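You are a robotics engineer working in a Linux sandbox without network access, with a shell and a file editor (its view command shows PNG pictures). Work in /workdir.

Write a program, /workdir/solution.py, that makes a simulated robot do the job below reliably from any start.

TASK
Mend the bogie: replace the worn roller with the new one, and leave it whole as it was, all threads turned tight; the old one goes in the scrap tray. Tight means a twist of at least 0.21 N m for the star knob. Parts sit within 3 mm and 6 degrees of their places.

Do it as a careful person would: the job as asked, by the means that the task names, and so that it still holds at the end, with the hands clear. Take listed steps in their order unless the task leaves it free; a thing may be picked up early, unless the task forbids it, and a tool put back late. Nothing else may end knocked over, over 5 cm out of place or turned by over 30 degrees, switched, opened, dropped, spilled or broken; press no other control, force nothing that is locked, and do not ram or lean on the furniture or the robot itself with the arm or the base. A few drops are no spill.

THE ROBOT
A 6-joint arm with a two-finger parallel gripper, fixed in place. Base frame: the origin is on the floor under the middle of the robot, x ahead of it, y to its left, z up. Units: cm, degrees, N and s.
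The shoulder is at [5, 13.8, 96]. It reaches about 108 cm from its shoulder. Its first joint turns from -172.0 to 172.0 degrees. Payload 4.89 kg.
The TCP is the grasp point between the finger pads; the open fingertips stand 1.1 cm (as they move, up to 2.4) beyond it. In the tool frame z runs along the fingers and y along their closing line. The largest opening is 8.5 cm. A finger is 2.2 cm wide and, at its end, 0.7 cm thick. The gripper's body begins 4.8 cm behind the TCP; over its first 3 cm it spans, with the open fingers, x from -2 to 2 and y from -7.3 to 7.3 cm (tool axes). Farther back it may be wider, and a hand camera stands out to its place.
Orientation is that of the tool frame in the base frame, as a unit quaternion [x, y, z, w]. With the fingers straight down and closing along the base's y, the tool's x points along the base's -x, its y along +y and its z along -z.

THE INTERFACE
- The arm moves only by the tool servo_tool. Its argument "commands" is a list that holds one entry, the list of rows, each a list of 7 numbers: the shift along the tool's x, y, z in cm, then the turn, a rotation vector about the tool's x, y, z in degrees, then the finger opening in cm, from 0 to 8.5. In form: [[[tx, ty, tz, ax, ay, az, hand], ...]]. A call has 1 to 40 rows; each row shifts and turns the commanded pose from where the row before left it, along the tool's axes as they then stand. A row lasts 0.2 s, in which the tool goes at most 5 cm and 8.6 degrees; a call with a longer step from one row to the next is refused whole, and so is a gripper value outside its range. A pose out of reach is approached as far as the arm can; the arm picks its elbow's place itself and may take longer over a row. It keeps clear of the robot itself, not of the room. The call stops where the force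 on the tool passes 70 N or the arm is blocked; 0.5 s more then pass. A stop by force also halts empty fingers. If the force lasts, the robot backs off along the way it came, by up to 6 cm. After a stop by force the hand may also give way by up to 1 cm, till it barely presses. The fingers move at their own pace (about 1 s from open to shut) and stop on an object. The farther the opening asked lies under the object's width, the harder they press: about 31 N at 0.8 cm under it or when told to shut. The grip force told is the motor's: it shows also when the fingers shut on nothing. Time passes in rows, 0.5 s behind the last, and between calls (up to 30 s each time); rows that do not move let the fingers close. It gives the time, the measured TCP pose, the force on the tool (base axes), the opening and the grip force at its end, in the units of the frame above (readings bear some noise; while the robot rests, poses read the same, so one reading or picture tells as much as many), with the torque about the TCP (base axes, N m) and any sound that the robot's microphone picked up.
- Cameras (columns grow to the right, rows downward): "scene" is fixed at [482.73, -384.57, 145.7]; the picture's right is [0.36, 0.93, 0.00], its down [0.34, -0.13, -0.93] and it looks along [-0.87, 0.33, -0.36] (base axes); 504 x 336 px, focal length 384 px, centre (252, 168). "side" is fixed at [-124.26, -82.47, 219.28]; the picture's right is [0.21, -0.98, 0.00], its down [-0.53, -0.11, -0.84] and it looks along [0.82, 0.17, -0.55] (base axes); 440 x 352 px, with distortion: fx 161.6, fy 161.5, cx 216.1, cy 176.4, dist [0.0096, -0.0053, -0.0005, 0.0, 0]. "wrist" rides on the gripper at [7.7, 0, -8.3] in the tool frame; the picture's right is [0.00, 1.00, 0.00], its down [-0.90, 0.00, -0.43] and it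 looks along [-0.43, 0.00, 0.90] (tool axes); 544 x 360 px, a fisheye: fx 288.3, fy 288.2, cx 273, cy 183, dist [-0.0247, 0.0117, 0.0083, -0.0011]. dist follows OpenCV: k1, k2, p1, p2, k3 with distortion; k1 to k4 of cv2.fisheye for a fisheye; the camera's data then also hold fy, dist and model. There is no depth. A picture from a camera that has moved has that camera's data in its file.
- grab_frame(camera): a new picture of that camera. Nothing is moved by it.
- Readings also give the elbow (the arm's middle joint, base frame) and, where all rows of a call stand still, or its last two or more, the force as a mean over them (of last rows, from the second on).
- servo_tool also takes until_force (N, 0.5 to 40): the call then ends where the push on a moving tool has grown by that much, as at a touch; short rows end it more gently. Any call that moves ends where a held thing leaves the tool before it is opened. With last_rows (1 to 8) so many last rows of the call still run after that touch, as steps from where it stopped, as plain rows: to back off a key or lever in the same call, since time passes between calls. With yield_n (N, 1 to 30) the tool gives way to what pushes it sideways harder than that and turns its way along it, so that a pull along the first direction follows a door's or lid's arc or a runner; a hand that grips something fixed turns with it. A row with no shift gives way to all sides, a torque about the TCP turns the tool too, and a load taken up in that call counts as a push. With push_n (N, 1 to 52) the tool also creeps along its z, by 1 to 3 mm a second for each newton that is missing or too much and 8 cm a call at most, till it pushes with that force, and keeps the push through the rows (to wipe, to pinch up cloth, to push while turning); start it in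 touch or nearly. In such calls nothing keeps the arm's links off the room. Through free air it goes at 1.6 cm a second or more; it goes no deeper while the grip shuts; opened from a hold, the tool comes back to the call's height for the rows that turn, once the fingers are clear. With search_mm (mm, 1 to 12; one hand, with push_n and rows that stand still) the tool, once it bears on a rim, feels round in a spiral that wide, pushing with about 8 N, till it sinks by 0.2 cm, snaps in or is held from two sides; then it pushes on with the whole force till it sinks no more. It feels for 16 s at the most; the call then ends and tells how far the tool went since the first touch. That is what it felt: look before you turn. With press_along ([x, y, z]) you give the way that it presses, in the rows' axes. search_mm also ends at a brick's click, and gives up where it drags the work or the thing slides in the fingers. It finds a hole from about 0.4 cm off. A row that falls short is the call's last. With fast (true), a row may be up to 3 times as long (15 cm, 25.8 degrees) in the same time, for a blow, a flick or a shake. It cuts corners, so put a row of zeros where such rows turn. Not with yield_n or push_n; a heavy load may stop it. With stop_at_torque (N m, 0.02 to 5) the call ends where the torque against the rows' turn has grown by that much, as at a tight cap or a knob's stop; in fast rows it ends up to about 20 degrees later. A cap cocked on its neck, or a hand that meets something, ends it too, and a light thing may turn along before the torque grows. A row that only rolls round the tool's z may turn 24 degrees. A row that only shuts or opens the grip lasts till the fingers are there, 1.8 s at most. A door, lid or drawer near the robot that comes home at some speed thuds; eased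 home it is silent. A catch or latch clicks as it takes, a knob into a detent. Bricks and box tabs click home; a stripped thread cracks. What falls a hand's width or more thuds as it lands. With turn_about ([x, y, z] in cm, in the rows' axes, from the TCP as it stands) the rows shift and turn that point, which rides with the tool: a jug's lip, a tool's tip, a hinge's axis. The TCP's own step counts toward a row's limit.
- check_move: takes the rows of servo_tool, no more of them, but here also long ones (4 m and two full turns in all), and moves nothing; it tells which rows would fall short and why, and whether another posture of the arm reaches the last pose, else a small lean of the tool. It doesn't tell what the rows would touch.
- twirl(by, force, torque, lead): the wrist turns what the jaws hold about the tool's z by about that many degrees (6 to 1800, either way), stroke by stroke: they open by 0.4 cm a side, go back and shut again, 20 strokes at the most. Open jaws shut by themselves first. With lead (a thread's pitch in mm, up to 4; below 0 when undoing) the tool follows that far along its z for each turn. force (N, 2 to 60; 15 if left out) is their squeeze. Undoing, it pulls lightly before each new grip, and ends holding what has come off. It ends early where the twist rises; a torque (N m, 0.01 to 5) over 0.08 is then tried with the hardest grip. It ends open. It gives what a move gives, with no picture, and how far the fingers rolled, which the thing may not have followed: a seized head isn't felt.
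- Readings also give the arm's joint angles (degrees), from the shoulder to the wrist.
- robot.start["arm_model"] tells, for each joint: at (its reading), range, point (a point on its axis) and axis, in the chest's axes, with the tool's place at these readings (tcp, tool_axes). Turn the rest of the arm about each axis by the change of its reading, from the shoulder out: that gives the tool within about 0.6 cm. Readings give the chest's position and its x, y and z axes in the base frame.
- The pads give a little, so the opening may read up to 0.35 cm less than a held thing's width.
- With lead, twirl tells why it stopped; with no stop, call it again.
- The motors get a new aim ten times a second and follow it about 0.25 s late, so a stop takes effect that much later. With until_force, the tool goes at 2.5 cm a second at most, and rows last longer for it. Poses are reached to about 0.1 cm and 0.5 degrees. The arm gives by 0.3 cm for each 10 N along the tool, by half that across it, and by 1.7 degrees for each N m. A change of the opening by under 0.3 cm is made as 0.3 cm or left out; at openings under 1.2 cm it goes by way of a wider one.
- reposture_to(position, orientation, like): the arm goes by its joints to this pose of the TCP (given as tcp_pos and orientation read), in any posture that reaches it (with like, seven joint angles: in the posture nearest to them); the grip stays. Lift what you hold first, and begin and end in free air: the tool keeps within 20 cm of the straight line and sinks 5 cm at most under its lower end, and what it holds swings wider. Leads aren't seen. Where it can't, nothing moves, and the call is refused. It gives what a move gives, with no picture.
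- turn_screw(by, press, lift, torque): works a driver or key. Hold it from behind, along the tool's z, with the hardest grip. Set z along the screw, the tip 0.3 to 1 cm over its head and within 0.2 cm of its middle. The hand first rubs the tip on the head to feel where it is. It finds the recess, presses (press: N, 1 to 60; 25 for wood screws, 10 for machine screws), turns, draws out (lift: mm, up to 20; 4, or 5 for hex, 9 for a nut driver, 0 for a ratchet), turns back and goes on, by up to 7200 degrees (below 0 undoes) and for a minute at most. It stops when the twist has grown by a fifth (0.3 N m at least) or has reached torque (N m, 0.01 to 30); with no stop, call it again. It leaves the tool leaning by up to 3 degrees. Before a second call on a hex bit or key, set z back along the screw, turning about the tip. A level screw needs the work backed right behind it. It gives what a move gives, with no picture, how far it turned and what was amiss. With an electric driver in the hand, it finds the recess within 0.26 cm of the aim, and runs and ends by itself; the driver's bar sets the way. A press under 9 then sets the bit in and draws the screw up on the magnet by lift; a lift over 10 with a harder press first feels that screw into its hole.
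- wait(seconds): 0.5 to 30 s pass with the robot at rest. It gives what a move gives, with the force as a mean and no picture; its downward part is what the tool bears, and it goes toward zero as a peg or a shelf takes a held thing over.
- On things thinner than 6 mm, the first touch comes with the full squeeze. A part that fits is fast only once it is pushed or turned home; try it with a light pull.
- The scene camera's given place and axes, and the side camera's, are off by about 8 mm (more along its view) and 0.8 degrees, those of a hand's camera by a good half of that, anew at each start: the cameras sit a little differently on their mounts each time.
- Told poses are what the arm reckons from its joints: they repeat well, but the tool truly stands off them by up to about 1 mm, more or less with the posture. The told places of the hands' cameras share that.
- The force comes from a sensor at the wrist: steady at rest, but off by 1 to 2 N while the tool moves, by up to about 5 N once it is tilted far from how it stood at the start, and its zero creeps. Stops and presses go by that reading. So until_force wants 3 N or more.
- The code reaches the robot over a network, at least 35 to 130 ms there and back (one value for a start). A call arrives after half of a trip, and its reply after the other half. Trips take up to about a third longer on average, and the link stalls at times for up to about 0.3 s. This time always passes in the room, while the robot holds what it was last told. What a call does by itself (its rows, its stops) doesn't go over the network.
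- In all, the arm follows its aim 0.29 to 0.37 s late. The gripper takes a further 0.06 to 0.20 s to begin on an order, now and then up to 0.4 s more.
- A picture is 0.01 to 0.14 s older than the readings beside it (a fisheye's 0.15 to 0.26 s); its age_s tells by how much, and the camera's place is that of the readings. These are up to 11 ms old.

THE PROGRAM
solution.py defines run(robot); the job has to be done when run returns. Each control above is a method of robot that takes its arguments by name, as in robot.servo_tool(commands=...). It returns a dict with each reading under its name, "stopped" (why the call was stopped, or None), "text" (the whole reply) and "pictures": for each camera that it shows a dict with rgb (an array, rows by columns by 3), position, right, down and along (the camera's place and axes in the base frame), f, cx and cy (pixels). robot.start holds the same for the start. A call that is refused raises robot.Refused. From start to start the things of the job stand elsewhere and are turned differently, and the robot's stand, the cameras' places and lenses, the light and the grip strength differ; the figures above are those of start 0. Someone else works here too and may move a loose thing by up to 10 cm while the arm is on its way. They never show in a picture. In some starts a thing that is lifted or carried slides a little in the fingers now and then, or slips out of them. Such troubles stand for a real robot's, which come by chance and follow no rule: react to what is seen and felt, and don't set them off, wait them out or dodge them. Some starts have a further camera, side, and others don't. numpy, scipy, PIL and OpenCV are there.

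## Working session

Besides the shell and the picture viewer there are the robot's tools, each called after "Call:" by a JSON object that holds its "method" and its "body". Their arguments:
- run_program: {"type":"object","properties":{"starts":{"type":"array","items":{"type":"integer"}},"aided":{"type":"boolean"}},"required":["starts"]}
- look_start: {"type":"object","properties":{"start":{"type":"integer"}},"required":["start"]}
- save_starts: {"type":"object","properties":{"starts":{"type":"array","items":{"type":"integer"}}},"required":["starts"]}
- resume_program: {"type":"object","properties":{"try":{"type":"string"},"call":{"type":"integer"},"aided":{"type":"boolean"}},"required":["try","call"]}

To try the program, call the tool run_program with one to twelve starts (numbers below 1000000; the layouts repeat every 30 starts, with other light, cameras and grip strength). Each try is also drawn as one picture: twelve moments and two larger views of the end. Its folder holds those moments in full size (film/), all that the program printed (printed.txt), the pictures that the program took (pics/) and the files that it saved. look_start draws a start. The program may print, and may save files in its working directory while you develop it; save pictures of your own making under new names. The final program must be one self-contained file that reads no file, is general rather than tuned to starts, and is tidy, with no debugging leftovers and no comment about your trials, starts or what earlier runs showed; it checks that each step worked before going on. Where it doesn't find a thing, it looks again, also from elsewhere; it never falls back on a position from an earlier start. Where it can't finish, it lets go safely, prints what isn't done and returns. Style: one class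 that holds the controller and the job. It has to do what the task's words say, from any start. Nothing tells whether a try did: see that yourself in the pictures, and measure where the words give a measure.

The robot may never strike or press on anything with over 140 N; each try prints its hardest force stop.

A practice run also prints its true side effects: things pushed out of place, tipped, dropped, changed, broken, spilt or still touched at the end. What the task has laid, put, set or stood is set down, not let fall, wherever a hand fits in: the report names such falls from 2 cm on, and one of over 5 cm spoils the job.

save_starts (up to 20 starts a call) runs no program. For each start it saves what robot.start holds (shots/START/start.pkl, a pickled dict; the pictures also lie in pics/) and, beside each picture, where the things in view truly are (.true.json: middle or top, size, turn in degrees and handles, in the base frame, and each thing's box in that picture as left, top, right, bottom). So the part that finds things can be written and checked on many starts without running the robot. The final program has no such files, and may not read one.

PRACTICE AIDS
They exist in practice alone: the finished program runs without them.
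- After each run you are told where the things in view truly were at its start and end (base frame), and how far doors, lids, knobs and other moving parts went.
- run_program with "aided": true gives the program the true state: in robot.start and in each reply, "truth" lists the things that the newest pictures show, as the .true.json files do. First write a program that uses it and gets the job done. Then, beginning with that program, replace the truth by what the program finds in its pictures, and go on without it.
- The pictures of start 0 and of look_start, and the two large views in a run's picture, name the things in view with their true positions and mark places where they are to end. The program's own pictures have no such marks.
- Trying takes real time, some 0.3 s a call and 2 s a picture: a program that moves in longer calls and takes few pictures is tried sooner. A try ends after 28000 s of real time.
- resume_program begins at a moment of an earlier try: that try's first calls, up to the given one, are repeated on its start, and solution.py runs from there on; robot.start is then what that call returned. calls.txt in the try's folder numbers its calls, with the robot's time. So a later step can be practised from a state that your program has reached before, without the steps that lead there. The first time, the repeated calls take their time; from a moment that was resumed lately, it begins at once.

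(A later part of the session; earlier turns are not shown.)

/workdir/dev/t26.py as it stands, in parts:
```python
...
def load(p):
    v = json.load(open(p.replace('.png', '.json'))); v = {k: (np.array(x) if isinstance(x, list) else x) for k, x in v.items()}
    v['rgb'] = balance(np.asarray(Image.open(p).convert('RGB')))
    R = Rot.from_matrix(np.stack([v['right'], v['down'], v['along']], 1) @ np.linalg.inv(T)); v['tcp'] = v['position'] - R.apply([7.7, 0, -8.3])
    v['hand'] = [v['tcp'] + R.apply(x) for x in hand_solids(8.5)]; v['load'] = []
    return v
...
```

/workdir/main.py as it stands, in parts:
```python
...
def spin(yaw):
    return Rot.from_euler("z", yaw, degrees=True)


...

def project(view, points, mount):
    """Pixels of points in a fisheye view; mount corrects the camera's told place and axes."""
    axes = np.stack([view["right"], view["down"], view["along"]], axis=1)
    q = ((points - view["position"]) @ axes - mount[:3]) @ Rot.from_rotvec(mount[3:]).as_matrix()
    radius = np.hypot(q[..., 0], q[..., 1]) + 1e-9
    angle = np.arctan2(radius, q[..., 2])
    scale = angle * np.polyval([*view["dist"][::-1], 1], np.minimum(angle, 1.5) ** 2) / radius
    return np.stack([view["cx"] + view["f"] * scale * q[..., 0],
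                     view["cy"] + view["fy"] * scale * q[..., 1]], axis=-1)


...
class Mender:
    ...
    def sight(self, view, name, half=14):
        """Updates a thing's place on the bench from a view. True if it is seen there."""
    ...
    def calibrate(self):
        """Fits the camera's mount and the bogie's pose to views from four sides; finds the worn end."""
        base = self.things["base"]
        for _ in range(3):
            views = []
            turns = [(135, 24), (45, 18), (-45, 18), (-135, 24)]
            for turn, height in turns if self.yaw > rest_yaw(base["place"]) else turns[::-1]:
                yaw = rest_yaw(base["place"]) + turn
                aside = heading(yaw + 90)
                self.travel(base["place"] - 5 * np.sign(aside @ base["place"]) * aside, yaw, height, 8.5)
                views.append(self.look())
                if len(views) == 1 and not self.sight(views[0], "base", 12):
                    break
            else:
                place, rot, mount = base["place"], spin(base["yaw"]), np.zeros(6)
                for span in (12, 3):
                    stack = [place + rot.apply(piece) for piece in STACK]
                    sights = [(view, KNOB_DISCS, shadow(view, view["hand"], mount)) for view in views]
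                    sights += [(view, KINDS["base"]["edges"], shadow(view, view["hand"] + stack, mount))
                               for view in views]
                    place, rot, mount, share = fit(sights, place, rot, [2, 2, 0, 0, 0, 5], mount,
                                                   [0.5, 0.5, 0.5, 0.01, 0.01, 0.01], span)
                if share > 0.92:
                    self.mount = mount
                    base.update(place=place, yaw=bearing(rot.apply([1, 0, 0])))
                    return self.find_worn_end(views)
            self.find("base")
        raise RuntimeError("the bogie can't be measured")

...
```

```bash
cd /workdir && python3 - <<'EOF'
s = open('main.py').read()
def rep(a, b):
    global s
    assert s.count(a) == 1, a
    s = s.replace(a, b)
rep('''def project(view, points, mount):
    """Pixels of points in a fisheye view; mount corrects the camera's told place and axes."""
    axes = np.stack([view["right"], view["down"], view["along"]], axis=1)
    q = ((points - view["position"]) @ axes - mount[:3]) @ Rot.from_rotvec(mount[3:]).as_matrix()
''', '''def camera_axes(view):
    return np.stack([view["right"], view["down"], view["along"]], axis=1)


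def project(view, points, mount):
    """Pixels of points in a fisheye view; mount corrects the camera's told place and axes."""
    q = ((points - view["position"]) @ camera_axes(view) - mount[:3]) @ Rot.from_rotvec(mount[3:]).as_matrix()
''')
rep('''            views = []
            turns = [(135, 24)''', '''            views, sightings = [], []
            turns = [(135, 24)''')
rep('''                if len(views) == 1 and not self.sight(views[0], "base", 12):
                    break
            else:
                place, rot, mount = base["place"], spin(base["yaw"]), np.zeros(6)
''', '''                if self.sight(views[-1], "base", 12):
                    sightings.append((camera_axes(views[-1]), base["place"]))
            if len(sightings) > 1:    # they scatter round the true place by the error of the mount
                place, rot = np.mean([seen for _, seen in sightings], axis=0), spin(base["yaw"])
                mount = self.mount + [*np.mean([(place - seen) @ axes for axes, seen in sightings], axis=0), 0, 0, 0]
''')
open('main.py', 'w').write(s)
EOF
awk 'length>120' main.py; grep -n "def calibrate" -A 32 main.py; python3 -m pyflakes main.py 2>/dev/null; cp main.py dev/main_v9.py; cp main.py solution.py
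```

```text
796:    def calibrate(self):
797-        """Fits the camera's mount and the bogie's pose to views from four sides; finds the worn end."""
798-        base = self.things["base"]
799-        for _ in range(3):
800-            views, sightings = [], []
801-            turns = [(135, 24), (45, 18), (-45, 18), (-135, 24)]
802-            for turn, height in turns if self.yaw > rest_yaw(base["place"]) else turns[::-1]:
803-                yaw = rest_yaw(base["place"]) + turn
804-                aside = heading(yaw + 90)
805-                self.travel(base["place"] - 5 * np.sign(aside @ base["place"]) * aside, yaw, height, 8.5)
806-                views.append(self.look())
807-                if self.sight(views[-1], "base", 12):
808-                    sightings.append((camera_axes(views[-1]), base["place"]))
809-            if len(sightings) > 1:    # they scatter round the true place by the error of the mount
810-                place, rot = np.mean([seen for _, seen in sightings], axis=0), spin(base["yaw"])
811-                mount = self.mount + [*np.mean([(place - seen) @ axes for axes, seen in sightings], axis=0), 0, 0, 0]
812-                for span in (12, 3):
813-                    stack = [place + rot.apply(piece) for piece in STACK]
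814-                    sights = [(view, KNOB_DISCS, shadow(view, view["hand"], mount)) for view in views]
815-                    sights += [(view, KINDS["base"]["edges"], shadow(view, view["hand"] + stack, mount))
816-                               for view in views]
817-                    place, rot, mount, share = fit(sights, place, rot, [2, 2, 0, 0, 0, 5], mount,
818-                                                   [0.5, 0.5, 0.5, 0.01, 0.01, 0.01], span)
819-                if share > 0.92:
820-                    self.mount = mount
821-                    base.update(place=place, yaw=bearing(rot.apply([1, 0, 0])))
822-                    return self.find_worn_end(views)
823-            self.find("base")
824-        raise RuntimeError("the bogie can't be measured")
825-
826-    def find_worn_end(self, views):
827-        """Turns the base's yaw so that it points to the roller that isn't orange."""
828-        base = self.things["base"]
```

Call:
{"method": "run_program", "body": {"starts": [187,188,189,191,192,193,194,195,4216,8807,25578,71329]}}

```text
start 187: the program ran to its end; ended at 559 s after 227 calls; force stops 0; side effects: none; picture: runs/051_start187/film.png
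truly, at the start (base frame, cm): bogie base middle [40.8, 55.4, 78.1], turned -49.0 degrees; roller middle [37.7, 58.8, 77.8], turned -49.0 degrees; roller middle [19.7, 63.3, 75.5], turned 128.0 degrees; bridge plate middle [40.8, 55.4, 80.9], turned -49.0 degrees; star knob middle [37.7, 58.8, 82.1], turned -49.0 degrees; star knob middle [43.8, 51.9, 82.1], turned -49.0 degrees; worn roller middle [43.8, 51.9, 77.8], turned -49.0 degrees; scrap top [60.0, 62.2, 74.4], turned 3.0 degrees
truly, at the end (base frame, cm): bogie base middle [40.8, 55.3, 78.1], turned -49.0 degrees; roller middle [37.7, 58.8, 77.8], turned -49.0 degrees; roller middle [43.8, 51.9, 77.8], turned -147.0 degrees; bridge plate middle [40.8, 55.4, 80.9], turned -49.0 degrees; star knob middle [37.7, 58.8, 82.1], turned -97.0 degrees; star knob middle [43.8, 51.9, 82.1], turned 144.0 degrees; worn roller middle [60.1, 62.0, 75.9], turned -85.0 degrees; scrap top [60.0, 62.2, 74.4], turned 3.0 degrees; scrap tray middle [60.0, 62.2, 75.6], turned 3.0 degrees; leaflet middle [26.0, 91.3, 87.3], turned -9.0 degrees
second knob: turned with 0.33 N m
first knob: turned with 0.34 N m
The bogie is mended.

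start 188: the program ran to its end; ended at 555 s after 230 calls; force stops 0; side effects: none; picture: runs/051_start188/film.png
truly, at the start (base frame, cm): bogie base middle [3.7, 72.3, 78.1], turned -39.0 degrees; roller middle [0.2, 75.2, 77.8], turned -39.0 degrees; roller middle [46.5, 59.2, 75.5], turned 173.0 degrees; bridge plate middle [3.7, 72.3, 80.9], turned -39.0 degrees; star knob middle [0.2, 75.2, 82.1], turned -39.0 degrees; star knob middle [7.3, 69.3, 82.1], turned -39.0 degrees; worn roller middle [7.3, 69.3, 77.8], turned -39.0 degrees; scrap top [60.0, 72.2, 74.4], turned 3.0 degrees
truly, at the end (base frame, cm): bogie base middle [3.5, 72.3, 78.1], turned -39.0 degrees; roller middle [-0.1, 75.2, 77.8], turned -39.0 degrees; roller middle [7.0, 69.4, 77.8], turned -97.0 degrees; bridge plate middle [3.5, 72.4, 80.9], turned -39.0 degrees; star knob middle [-0.1, 75.2, 82.1], turned -62.0 degrees; star knob middle [7.0, 69.4, 82.1], turned 132.0 degrees; worn roller middle [58.8, 70.6, 75.9], turned -86.0 degrees; scrap top [60.0, 72.2, 74.4], turned 3.0 degrees; oil can middle [-20.0, 104.7, 83.3], turned 15.0 degrees; leaflet middle [28.2, 100.2, 87.3], turned -6.0 degrees
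second knob: turned with 0.33 N m
first knob: turned with 0.38 N m
The bogie is mended.

start 189: the program ran to its end; ended at 589 s after 237 calls; force stops 0; side effects: none; picture: runs/051_start189/film.png
truly, at the start (base frame, cm): bogie base middle [34.8, 62.0, 78.1], turned 5.0 degrees; roller middle [30.2, 61.7, 77.8], turned 5.0 degrees; roller middle [2.3, 68.6, 75.5], turned 35.0 degrees; bridge plate middle [34.8, 62.0, 80.9], turned 5.0 degrees; star knob middle [30.2, 61.7, 82.1], turned 5.0 degrees; star knob middle [39.4, 62.4, 82.1], turned 5.0 degrees; worn roller middle [39.4, 62.4, 77.8], turned 5.0 degrees; scrap top [60.0, 67.2, 74.4], turned 3.0 degrees
truly, at the end (base frame, cm): bogie base middle [34.8, 62.1, 78.1], turned 5.0 degrees; roller middle [30.2, 61.7, 77.8], turned 5.0 degrees; roller middle [39.4, 62.5, 77.8], turned 173.0 degrees; bridge plate middle [34.8, 62.1, 80.9], turned 5.0 degrees; star knob middle [30.2, 61.7, 82.1], turned -57.0 degrees; star knob middle [39.4, 62.5, 82.1], turned 176.0 degrees; worn roller middle [60.0, 67.0, 75.9], turned -90.0 degrees; scrap top [60.0, 67.2, 74.4], turned 3.0 degrees; leaflet middle [28.2, 96.7, 87.3], turned 10.0 degrees; scrap tray middle [60.0, 67.2, 75.6], turned 3.0 degrees
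second knob: the fingers did not close on it
second knob: turned with 0.33 N m
first knob: turned with 0.38 N m
The bogie is mended.

start 191: the program ran to its end; ended at 607 s after 250 calls; force stops 0; side effects: none; picture: runs/051_start191/film.png
truly, at the start (base frame, cm): bogie base middle [48.6, 57.3, 78.1], turned -77.0 degrees; roller middle [47.6, 61.8, 77.8], turned -77.0 degrees; roller middle [29.4, 64.1, 75.5], turned 74.0 degrees; bridge plate middle [48.6, 57.3, 80.9], turned -77.0 degrees; star knob middle [47.6, 61.8, 82.1], turned -77.0 degrees; star knob middle [49.6, 52.8, 82.1], turned -77.0 degrees; worn roller middle [49.6, 52.8, 77.8], turned -77.0 degrees; scrap top [70.0, 57.2, 74.4], turned 3.0 degrees
truly, at the end (base frame, cm): bogie base middle [48.6, 57.3, 78.1], turned -77.0 degrees; roller middle [47.6, 61.8, 77.8], turned -77.0 degrees; roller middle [49.6, 52.8, 77.8], turned 138.0 degrees; bridge plate middle [48.6, 57.4, 80.9], turned -77.0 degrees; star knob middle [47.6, 61.8, 82.1], turned -126.0 degrees; star knob middle [49.6, 52.8, 82.1], turned 84.0 degrees; worn roller middle [69.7, 57.1, 75.9], turned -90.0 degrees; leaflet middle [42.8, 85.9, 87.3], turned -10.0 degrees; scrap tray middle [70.0, 57.2, 75.6], turned 3.0 degrees
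worn roller: it slipped out of the fingers
second knob: the fingers did not close on it
second knob: turned with 0.31 N m
first knob: turned with 0.34 N m
The bogie is mended.

start 192: the program ran to its end; ended at 618 s after 246 calls; force stops 0; side effects: none; picture: runs/051_start192/film.png
truly, at the start (base frame, cm): bogie base middle [30.6, 53.9, 78.1], turned -29.0 degrees; roller middle [26.6, 56.2, 77.8], turned -29.0 degrees; roller middle [9.2, 51.3, 75.5], turned -77.0 degrees; bridge plate middle [30.6, 53.9, 80.9], turned -29.0 degrees; star knob middle [26.6, 56.2, 82.1], turned -29.0 degrees; star knob middle [34.7, 51.7, 82.1], turned -29.0 degrees; worn roller middle [34.7, 51.7, 77.8], turned -29.0 degrees; scrap top [65.0, 57.2, 74.4], turned 3.0 degrees; scrap tray middle [65.0, 57.2, 75.6], turned 3.0 degrees
truly, at the end (base frame, cm): bogie base middle [30.8, 53.7, 78.1], turned -29.0 degrees; roller middle [26.8, 55.9, 77.8], turned -29.0 degrees; roller middle [34.8, 51.5, 77.8], turned 97.0 degrees; bridge plate middle [30.8, 53.7, 80.9], turned -29.0 degrees; star knob middle [26.8, 55.9, 82.1], turned -75.0 degrees; star knob middle [34.8, 51.5, 82.1], turned -47.0 degrees; worn roller middle [64.9, 57.0, 75.9], turned -90.0 degrees; scrap top [65.0, 57.2, 74.4], turned 3.0 degrees; leaflet middle [29.1, 85.1, 87.3], turned -3.0 degrees
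new roller: the fingers did not close on it
second knob: turned with 0.35 N m
first knob: turned with 0.44 N m
The bogie is mended.

start 193: the program ran to its end; ended at 599 s after 239 calls; force stops 0; side effects: none; picture: runs/051_start193/film.png
truly, at the start (base frame, cm): bogie base middle [27.5, 73.1, 78.1], turned -11.0 degrees; bronze spacer middle [23.0, 74.0, 79.8], turned -11.0 degrees; roller middle [23.0, 74.0, 77.8], turned -11.0 degrees; bronze spacer middle [32.0, 72.3, 79.8], turned -11.0 degrees; roller middle [1.1, 58.4, 75.5], turned -6.0 degrees; bridge plate middle [27.5, 73.1, 80.9], turned -11.0 degrees; star knob middle [23.0, 74.0, 82.1], turned -11.0 degrees; star knob middle [32.0, 72.3, 82.1], turned -11.0 degrees; worn roller middle [32.0, 72.3, 77.8], turned -11.0 degrees
truly, at the end (base frame, cm): bogie base middle [27.6, 73.2, 78.1], turned -11.0 degrees; roller middle [23.0, 74.0, 77.8], turned -11.0 degrees; roller middle [32.1, 72.3, 77.8], turned -179.0 degrees; bridge plate middle [27.5, 73.2, 80.9], turned -10.0 degrees; star knob middle [23.0, 74.0, 82.1], turned -72.0 degrees; star knob middle [32.1, 72.3, 82.1], turned -21.0 degrees; worn roller middle [55.0, 67.0, 75.9], turned -90.0 degrees; scrap top [55.0, 67.2, 74.4], turned 3.0 degrees; leaflet middle [20.3, 95.7, 87.3], turned 12.0 degrees; scrap tray middle [55.0, 67.2, 75.6], turned 3.0 degrees
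new roller: the fingers did not close on it
second knob: turned with 0.33 N m
first knob: turned with 0.33 N m
The bogie is mended.

start 194: the program ran to its end; ended at 596 s after 240 calls; force stops 0; side effects: none; picture: runs/051_start194/film.png
truly, at the start (base frame, cm): bogie base middle [37.3, 48.4, 78.1], turned 16.0 degrees; bronze spacer middle [32.9, 47.2, 79.8], turned 16.0 degrees; roller middle [32.9, 47.2, 77.8], turned 16.0 degrees; bronze spacer middle [41.8, 49.6, 79.8], turned 16.0 degrees; roller middle [43.8, 72.5, 75.5], turned -47.0 degrees; bridge plate middle [37.3, 48.4, 80.9], turned 16.0 degrees; star knob middle [32.9, 47.2, 82.1], turned 16.0 degrees; star knob middle [41.8, 49.6, 82.1], turned 16.0 degrees; worn roller middle [41.8, 49.6, 77.8], turned 16.0 degrees; scrap top [70.0, 57.2, 74.4], turned 3.0 degrees
truly, at the end (base frame, cm): bogie base middle [37.3, 48.3, 78.1], turned 16.0 degrees; roller middle [32.9, 47.1, 77.8], turned 16.0 degrees; roller middle [41.7, 49.6, 77.8], turned 110.0 degrees; bridge plate middle [37.3, 48.4, 80.9], turned 15.0 degrees; star knob middle [32.9, 47.1, 82.1], turned -10.0 degrees; star knob middle [41.7, 49.6, 82.1], turned -40.0 degrees; worn roller middle [69.7, 57.0, 75.9], turned -90.0 degrees; scrap top [70.0, 57.2, 74.4], turned 3.0 degrees
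second knob: turned with 0.33 N m
first knob: the fingers did not close on it
first knob: turned with 0.35 N m
The bogie is mended.

start 195: the program ran to its end; ended at 591 s after 240 calls; force stops 0; side effects: none; picture: runs/051_start195/film.png
truly, at the start (base frame, cm): bogie base middle [37.8, 70.2, 78.1], turned 60.0 degrees; roller middle [35.5, 66.2, 77.8], turned 60.0 degrees; roller middle [15.6, 52.9, 75.5], turned 41.0 degrees; bridge plate middle [37.8, 70.2, 80.9], turned 60.0 degrees; star knob middle [35.5, 66.2, 82.1], turned 60.0 degrees; star knob middle [40.1, 74.2, 82.1], turned 60.0 degrees; worn roller middle [40.1, 74.2, 77.8], turned 60.0 degrees; scrap top [70.0, 72.2, 74.4], turned 3.0 degrees
truly, at the end (base frame, cm): bogie base middle [37.9, 70.2, 78.1], turned 61.0 degrees; roller middle [35.6, 66.2, 77.8], turned 60.0 degrees; roller middle [40.1, 74.1, 77.8], turned -114.0 degrees; bridge plate middle [38.0, 70.2, 80.9], turned 60.0 degrees; star knob middle [35.6, 66.2, 82.1], turned 1.0 degrees; star knob middle [40.2, 74.2, 82.1], turned 23.0 degrees; worn roller middle [68.9, 71.0, 75.9], turned -104.0 degrees; scrap top [70.0, 72.2, 74.4], turned 3.0 degrees; leaflet middle [41.0, 95.5, 87.3], turned -8.0 degrees; scrap tray middle [70.0, 72.2, 75.6], turned 3.0 degrees
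second knob: the fingers did not close on it
second knob: turned with 0.35 N m
first knob: turned with 0.31 N m
The bogie is mended.

start 4216: the program ran to its end; ended at 551 s after 223 calls; force stops 0; side effects: none; picture: runs/051_start4216/film.png
truly, at the start (base frame, cm): bogie base middle [48.8, 69.2, 78.1], turned 28.0 degrees; roller middle [39.4, 55.8, 75.5], turned 60.0 degrees; scrap top [70.0, 62.2, 74.4], turned 3.0 degrees
truly, at the end (base frame, cm): bogie base middle [48.9, 69.2, 78.1], turned 28.0 degrees; roller middle [44.8, 67.0, 77.8], turned 28.0 degrees; roller middle [53.0, 71.3, 77.8], turned -134.0 degrees; bridge plate middle [49.0, 69.2, 80.9], turned 28.0 degrees; star knob middle [44.9, 67.0, 82.1], turned -33.0 degrees; star knob middle [53.0, 71.3, 82.1], turned -35.0 degrees; leaflet middle [47.1, 96.4, 87.3], turned 1.0 degrees; scrap tray middle [70.0, 62.2, 75.6], turned 3.0 degrees
second knob: turned with 0.36 N m
first knob: turned with 0.31 N m
The bogie is mended.

start 8807: the program ran to its end; ended at 611 s after 250 calls; force stops 0; side effects: none; picture: runs/051_start8807/film.png
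truly, at the start (base frame, cm): bogie base middle [27.8, 64.8, 78.1], turned -46.0 degrees; roller middle [24.6, 68.1, 77.8], turned -46.0 degrees; roller middle [5.1, 68.9, 75.5], turned -28.0 degrees; bridge plate middle [27.8, 64.8, 80.9], turned -46.0 degrees; star knob middle [24.6, 68.1, 82.1], turned -46.0 degrees; star knob middle [31.0, 61.5, 82.1], turned -46.0 degrees; worn roller middle [31.0, 61.5, 77.8], turned -46.0 degrees; scrap top [55.0, 67.2, 74.4], turned 3.0 degrees
truly, at the end (base frame, cm): bogie base middle [27.9, 64.8, 78.1], turned -46.0 degrees; roller middle [24.7, 68.1, 77.8], turned -46.0 degrees; roller middle [31.1, 61.5, 77.8], turned 35.0 degrees; bridge plate middle [27.8, 64.9, 80.9], turned -46.0 degrees; star knob middle [24.7, 68.1, 82.1], turned -77.0 degrees; star knob middle [31.1, 61.5, 82.1], turned 144.0 degrees; worn roller middle [54.8, 67.0, 75.9], turned -85.0 degrees; scrap top [55.0, 67.2, 74.4], turned 3.0 degrees; leaflet middle [13.5, 94.2, 87.3], turned 6.0 degrees; scrap tray middle [55.0, 67.2, 75.6], turned 3.0 degrees
new roller: it slipped out of the fingers
plate: the fingers did not close on it
second knob: turned with 0.33 N m
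first knob: turned with 0.39 N m
The bogie is mended.

start 25578: the program ran to its end; ended at 572 s after 223 calls; force stops 0; side effects: none; picture: runs/051_start25578/film.png
truly, at the start (base frame, cm): bogie base middle [26.2, 44.4, 78.1], turned -22.0 degrees; roller middle [22.0, 46.1, 77.8], turned -22.0 degrees; roller middle [7.8, 60.3, 75.5], turned 44.0 degrees; bridge plate middle [26.2, 44.4, 80.9], turned -22.0 degrees; star knob middle [22.0, 46.1, 82.1], turned -22.0 degrees; star knob middle [30.5, 42.7, 82.1], turned -22.0 degrees; worn roller middle [30.5, 42.7, 77.8], turned -22.0 degrees; scrap top [60.0, 57.2, 74.4], turned 3.0 degrees; scrap tray middle [60.0, 57.2, 75.6], turned 3.0 degrees
truly, at the end (base frame, cm): bogie base middle [26.2, 44.4, 78.1], turned -22.0 degrees; roller middle [21.9, 46.1, 77.8], turned -22.0 degrees; roller middle [30.4, 42.7, 77.8], turned 159.0 degrees; bridge plate middle [26.2, 44.5, 80.9], turned -22.0 degrees; star knob middle [21.9, 46.1, 82.1], turned -59.0 degrees; star knob middle [30.5, 42.7, 82.1], turned -45.0 degrees; worn roller middle [60.1, 57.1, 75.9], turned -90.0 degrees; scrap top [60.0, 57.2, 74.4], turned 3.0 degrees; leaflet middle [34.3, 84.1, 87.3], turned -15.0 degrees
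second knob: turned with 0.38 N m
first knob: turned with 0.35 N m
The bogie is mended.

start 71329: the program ran to its end; ended at 551 s after 226 calls; force stops 0; side effects: none; picture: runs/051_start71329/film.png
truly, at the start (base frame, cm): bogie base middle [49.2, 48.1, 78.1], turned 7.0 degrees; roller middle [44.6, 47.5, 77.8], turned 7.0 degrees; bridge plate middle [49.2, 48.1, 80.9], turned 7.0 degrees; star knob middle [44.6, 47.5, 82.1], turned 7.0 degrees; star knob middle [53.8, 48.6, 82.1], turned 7.0 degrees; worn roller middle [53.8, 48.6, 77.8], turned 7.0 degrees; scrap top [70.0, 57.2, 74.4], turned 3.0 degrees
truly, at the end (base frame, cm): bogie base middle [49.2, 48.1, 78.1], turned 7.0 degrees; roller middle [44.6, 47.6, 77.8], turned 7.0 degrees; roller middle [53.7, 48.7, 77.8], turned 33.0 degrees; bridge plate middle [49.1, 48.1, 80.9], turned 7.0 degrees; star knob middle [44.6, 47.6, 82.1], turned -56.0 degrees; star knob middle [53.8, 48.7, 82.1], turned -48.0 degrees; worn roller middle [69.6, 56.9, 75.9], turned -92.0 degrees; scrap tray middle [70.0, 57.2, 75.6], turned 3.0 degrees; leaflet middle [52.0, 82.1, 87.3], turned 2.0 degrees
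second knob: turned with 0.32 N m
first knob: turned with 0.33 N m
The bogie is mended.
```

```bash
cd /workdir && python3 dev/endcheck.py 051 && cat > dev/missed.py <<'EOF'
"""For each try with a missed grasp: the look before the grasp, and the looks of the search after it."""
import sys, glob, json, numpy as np
from PIL import Image, ImageDraw
rows = []
for run in sorted(glob.glob(f'runs/{sys.argv[1]}_*')):
    if 'did not close' not in open(run + '/printed.txt').read(): continue
    js = sorted(glob.glob(run + '/pics/*_wrist.json')); z = [json.load(open(j))['position'][2] for j in js]
    for i in range(12, len(z) - 3):
        if abs(z[i] - 97.4) < .6 and all(abs(z[i + k] - 100.4) < .6 for k in (1, 2, 3)): rows.append((run, js[i:i + 4]))
W, H = 272, 180
m = Image.new('RGB', (W * 6, H * ((len(rows) + 1) // 2)))
for n, (run, js) in enumerate(rows):
    for k, j in enumerate([js[0], js[1], js[2]]):
        m.paste(Image.open(j.replace('.json', '.png')).convert('RGB').resize((W, H)), (W * (3 * (n % 2) + k), H * (n // 2)))
    ImageDraw.Draw(m).text((3 * W * (n % 2) + 3, H * (n // 2) + 3), run[5:], fill='yellow')
m.save('pics/m.png')
EOF
python3 dev/missed.py 051
```

```text
(no output)
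```

View /workdir/pics/m.png

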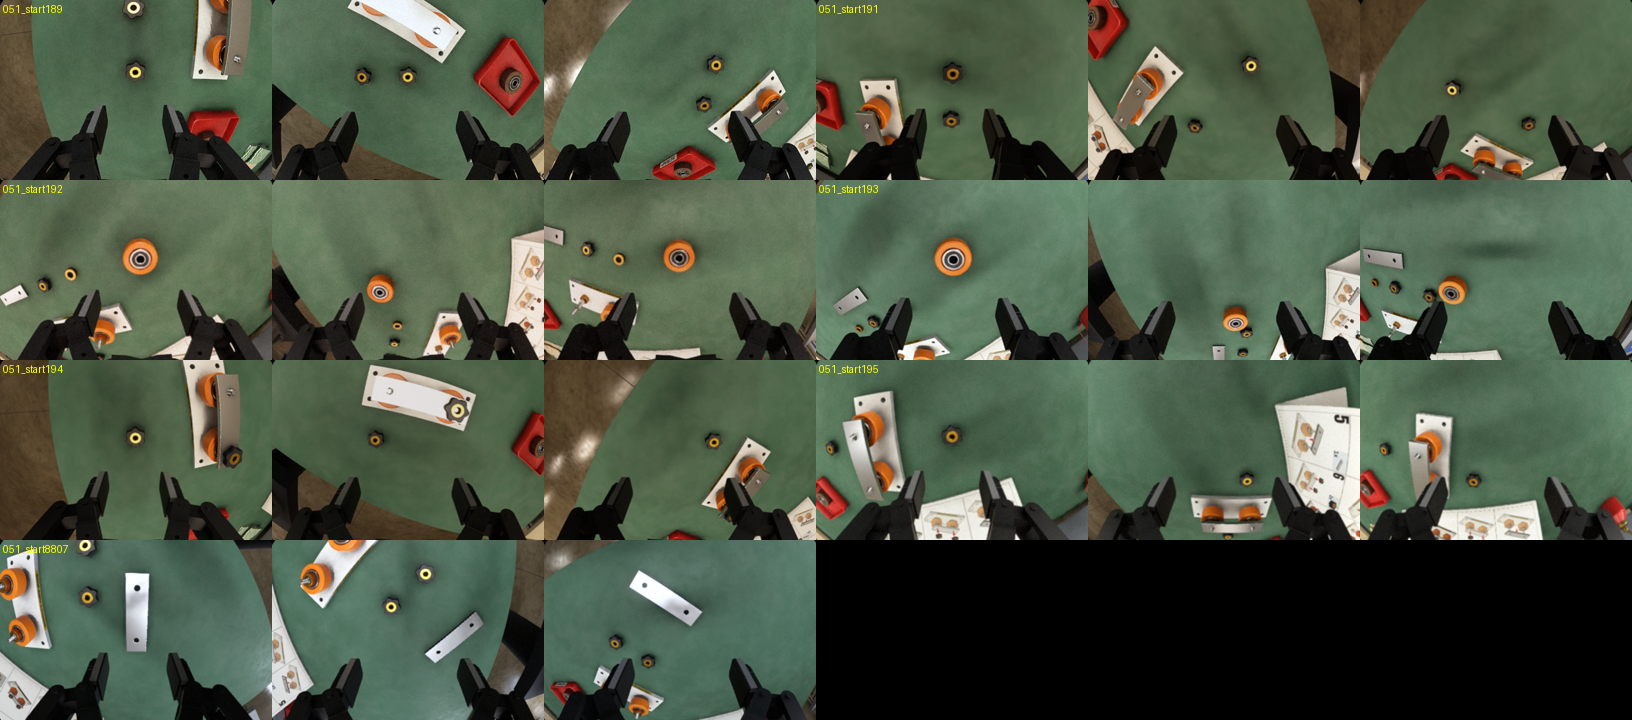

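View /workdir/pics/end.png

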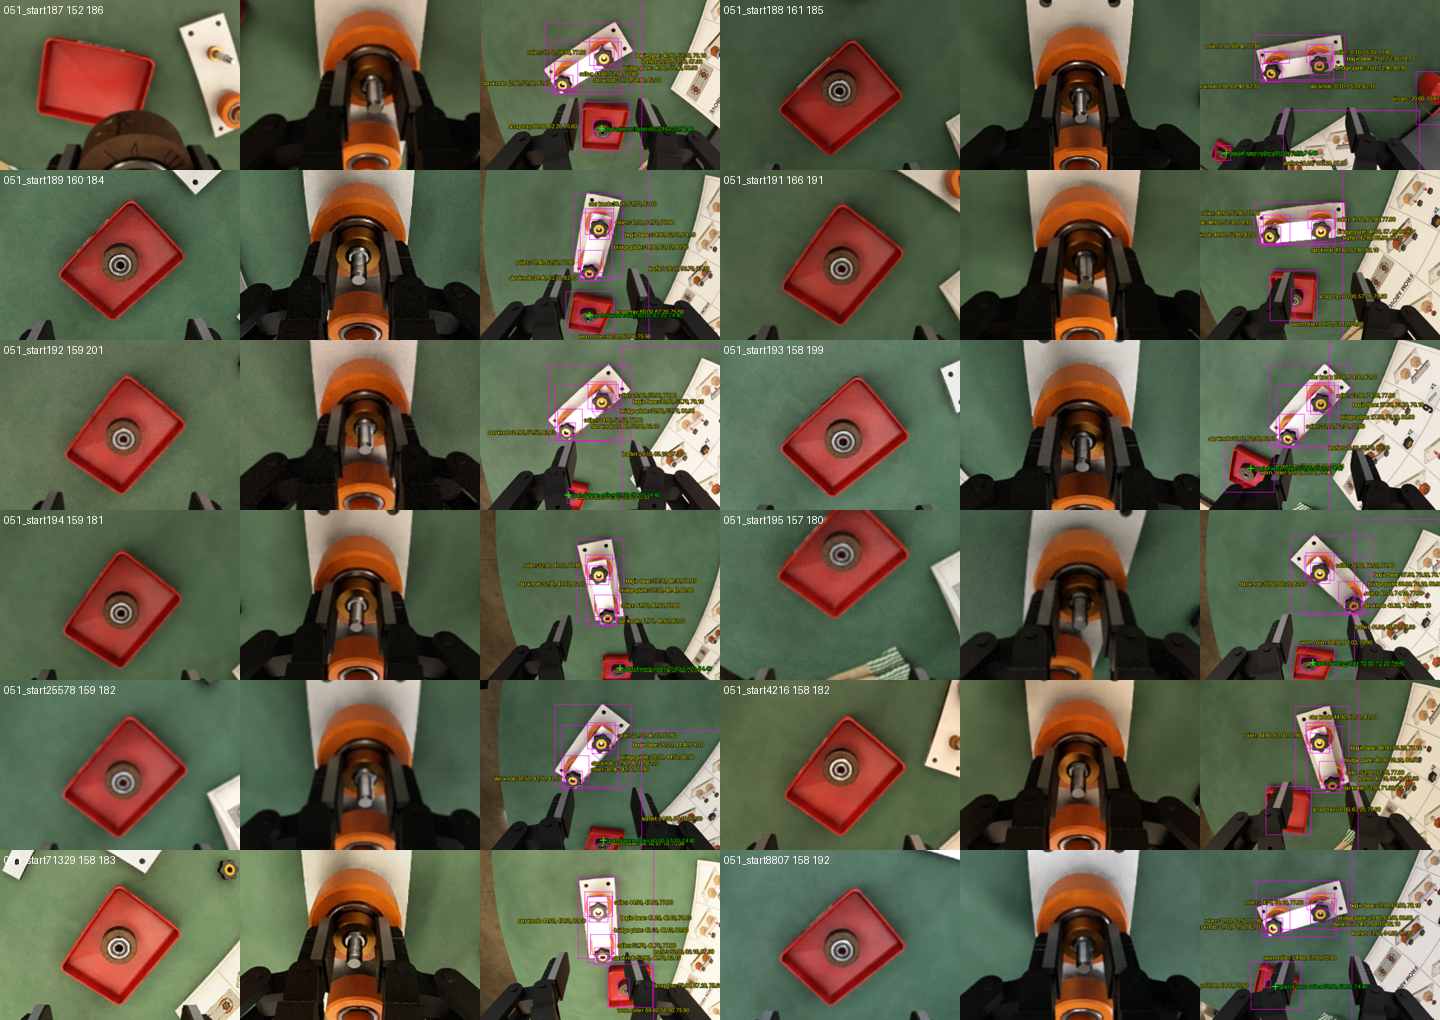

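```bash
cd /workdir && cmp solution.py main.py && cmp solution.py dev/main_v9.py && echo same && wc -l solution.py && python3 -m py_compile solution.py && grep -nE "open\(|truth|pickle|imwrite|imread|np\.save|np\.load|start [0-9]|trial" solution.py; echo done
```

```text
same
1309 solution.py
done
```

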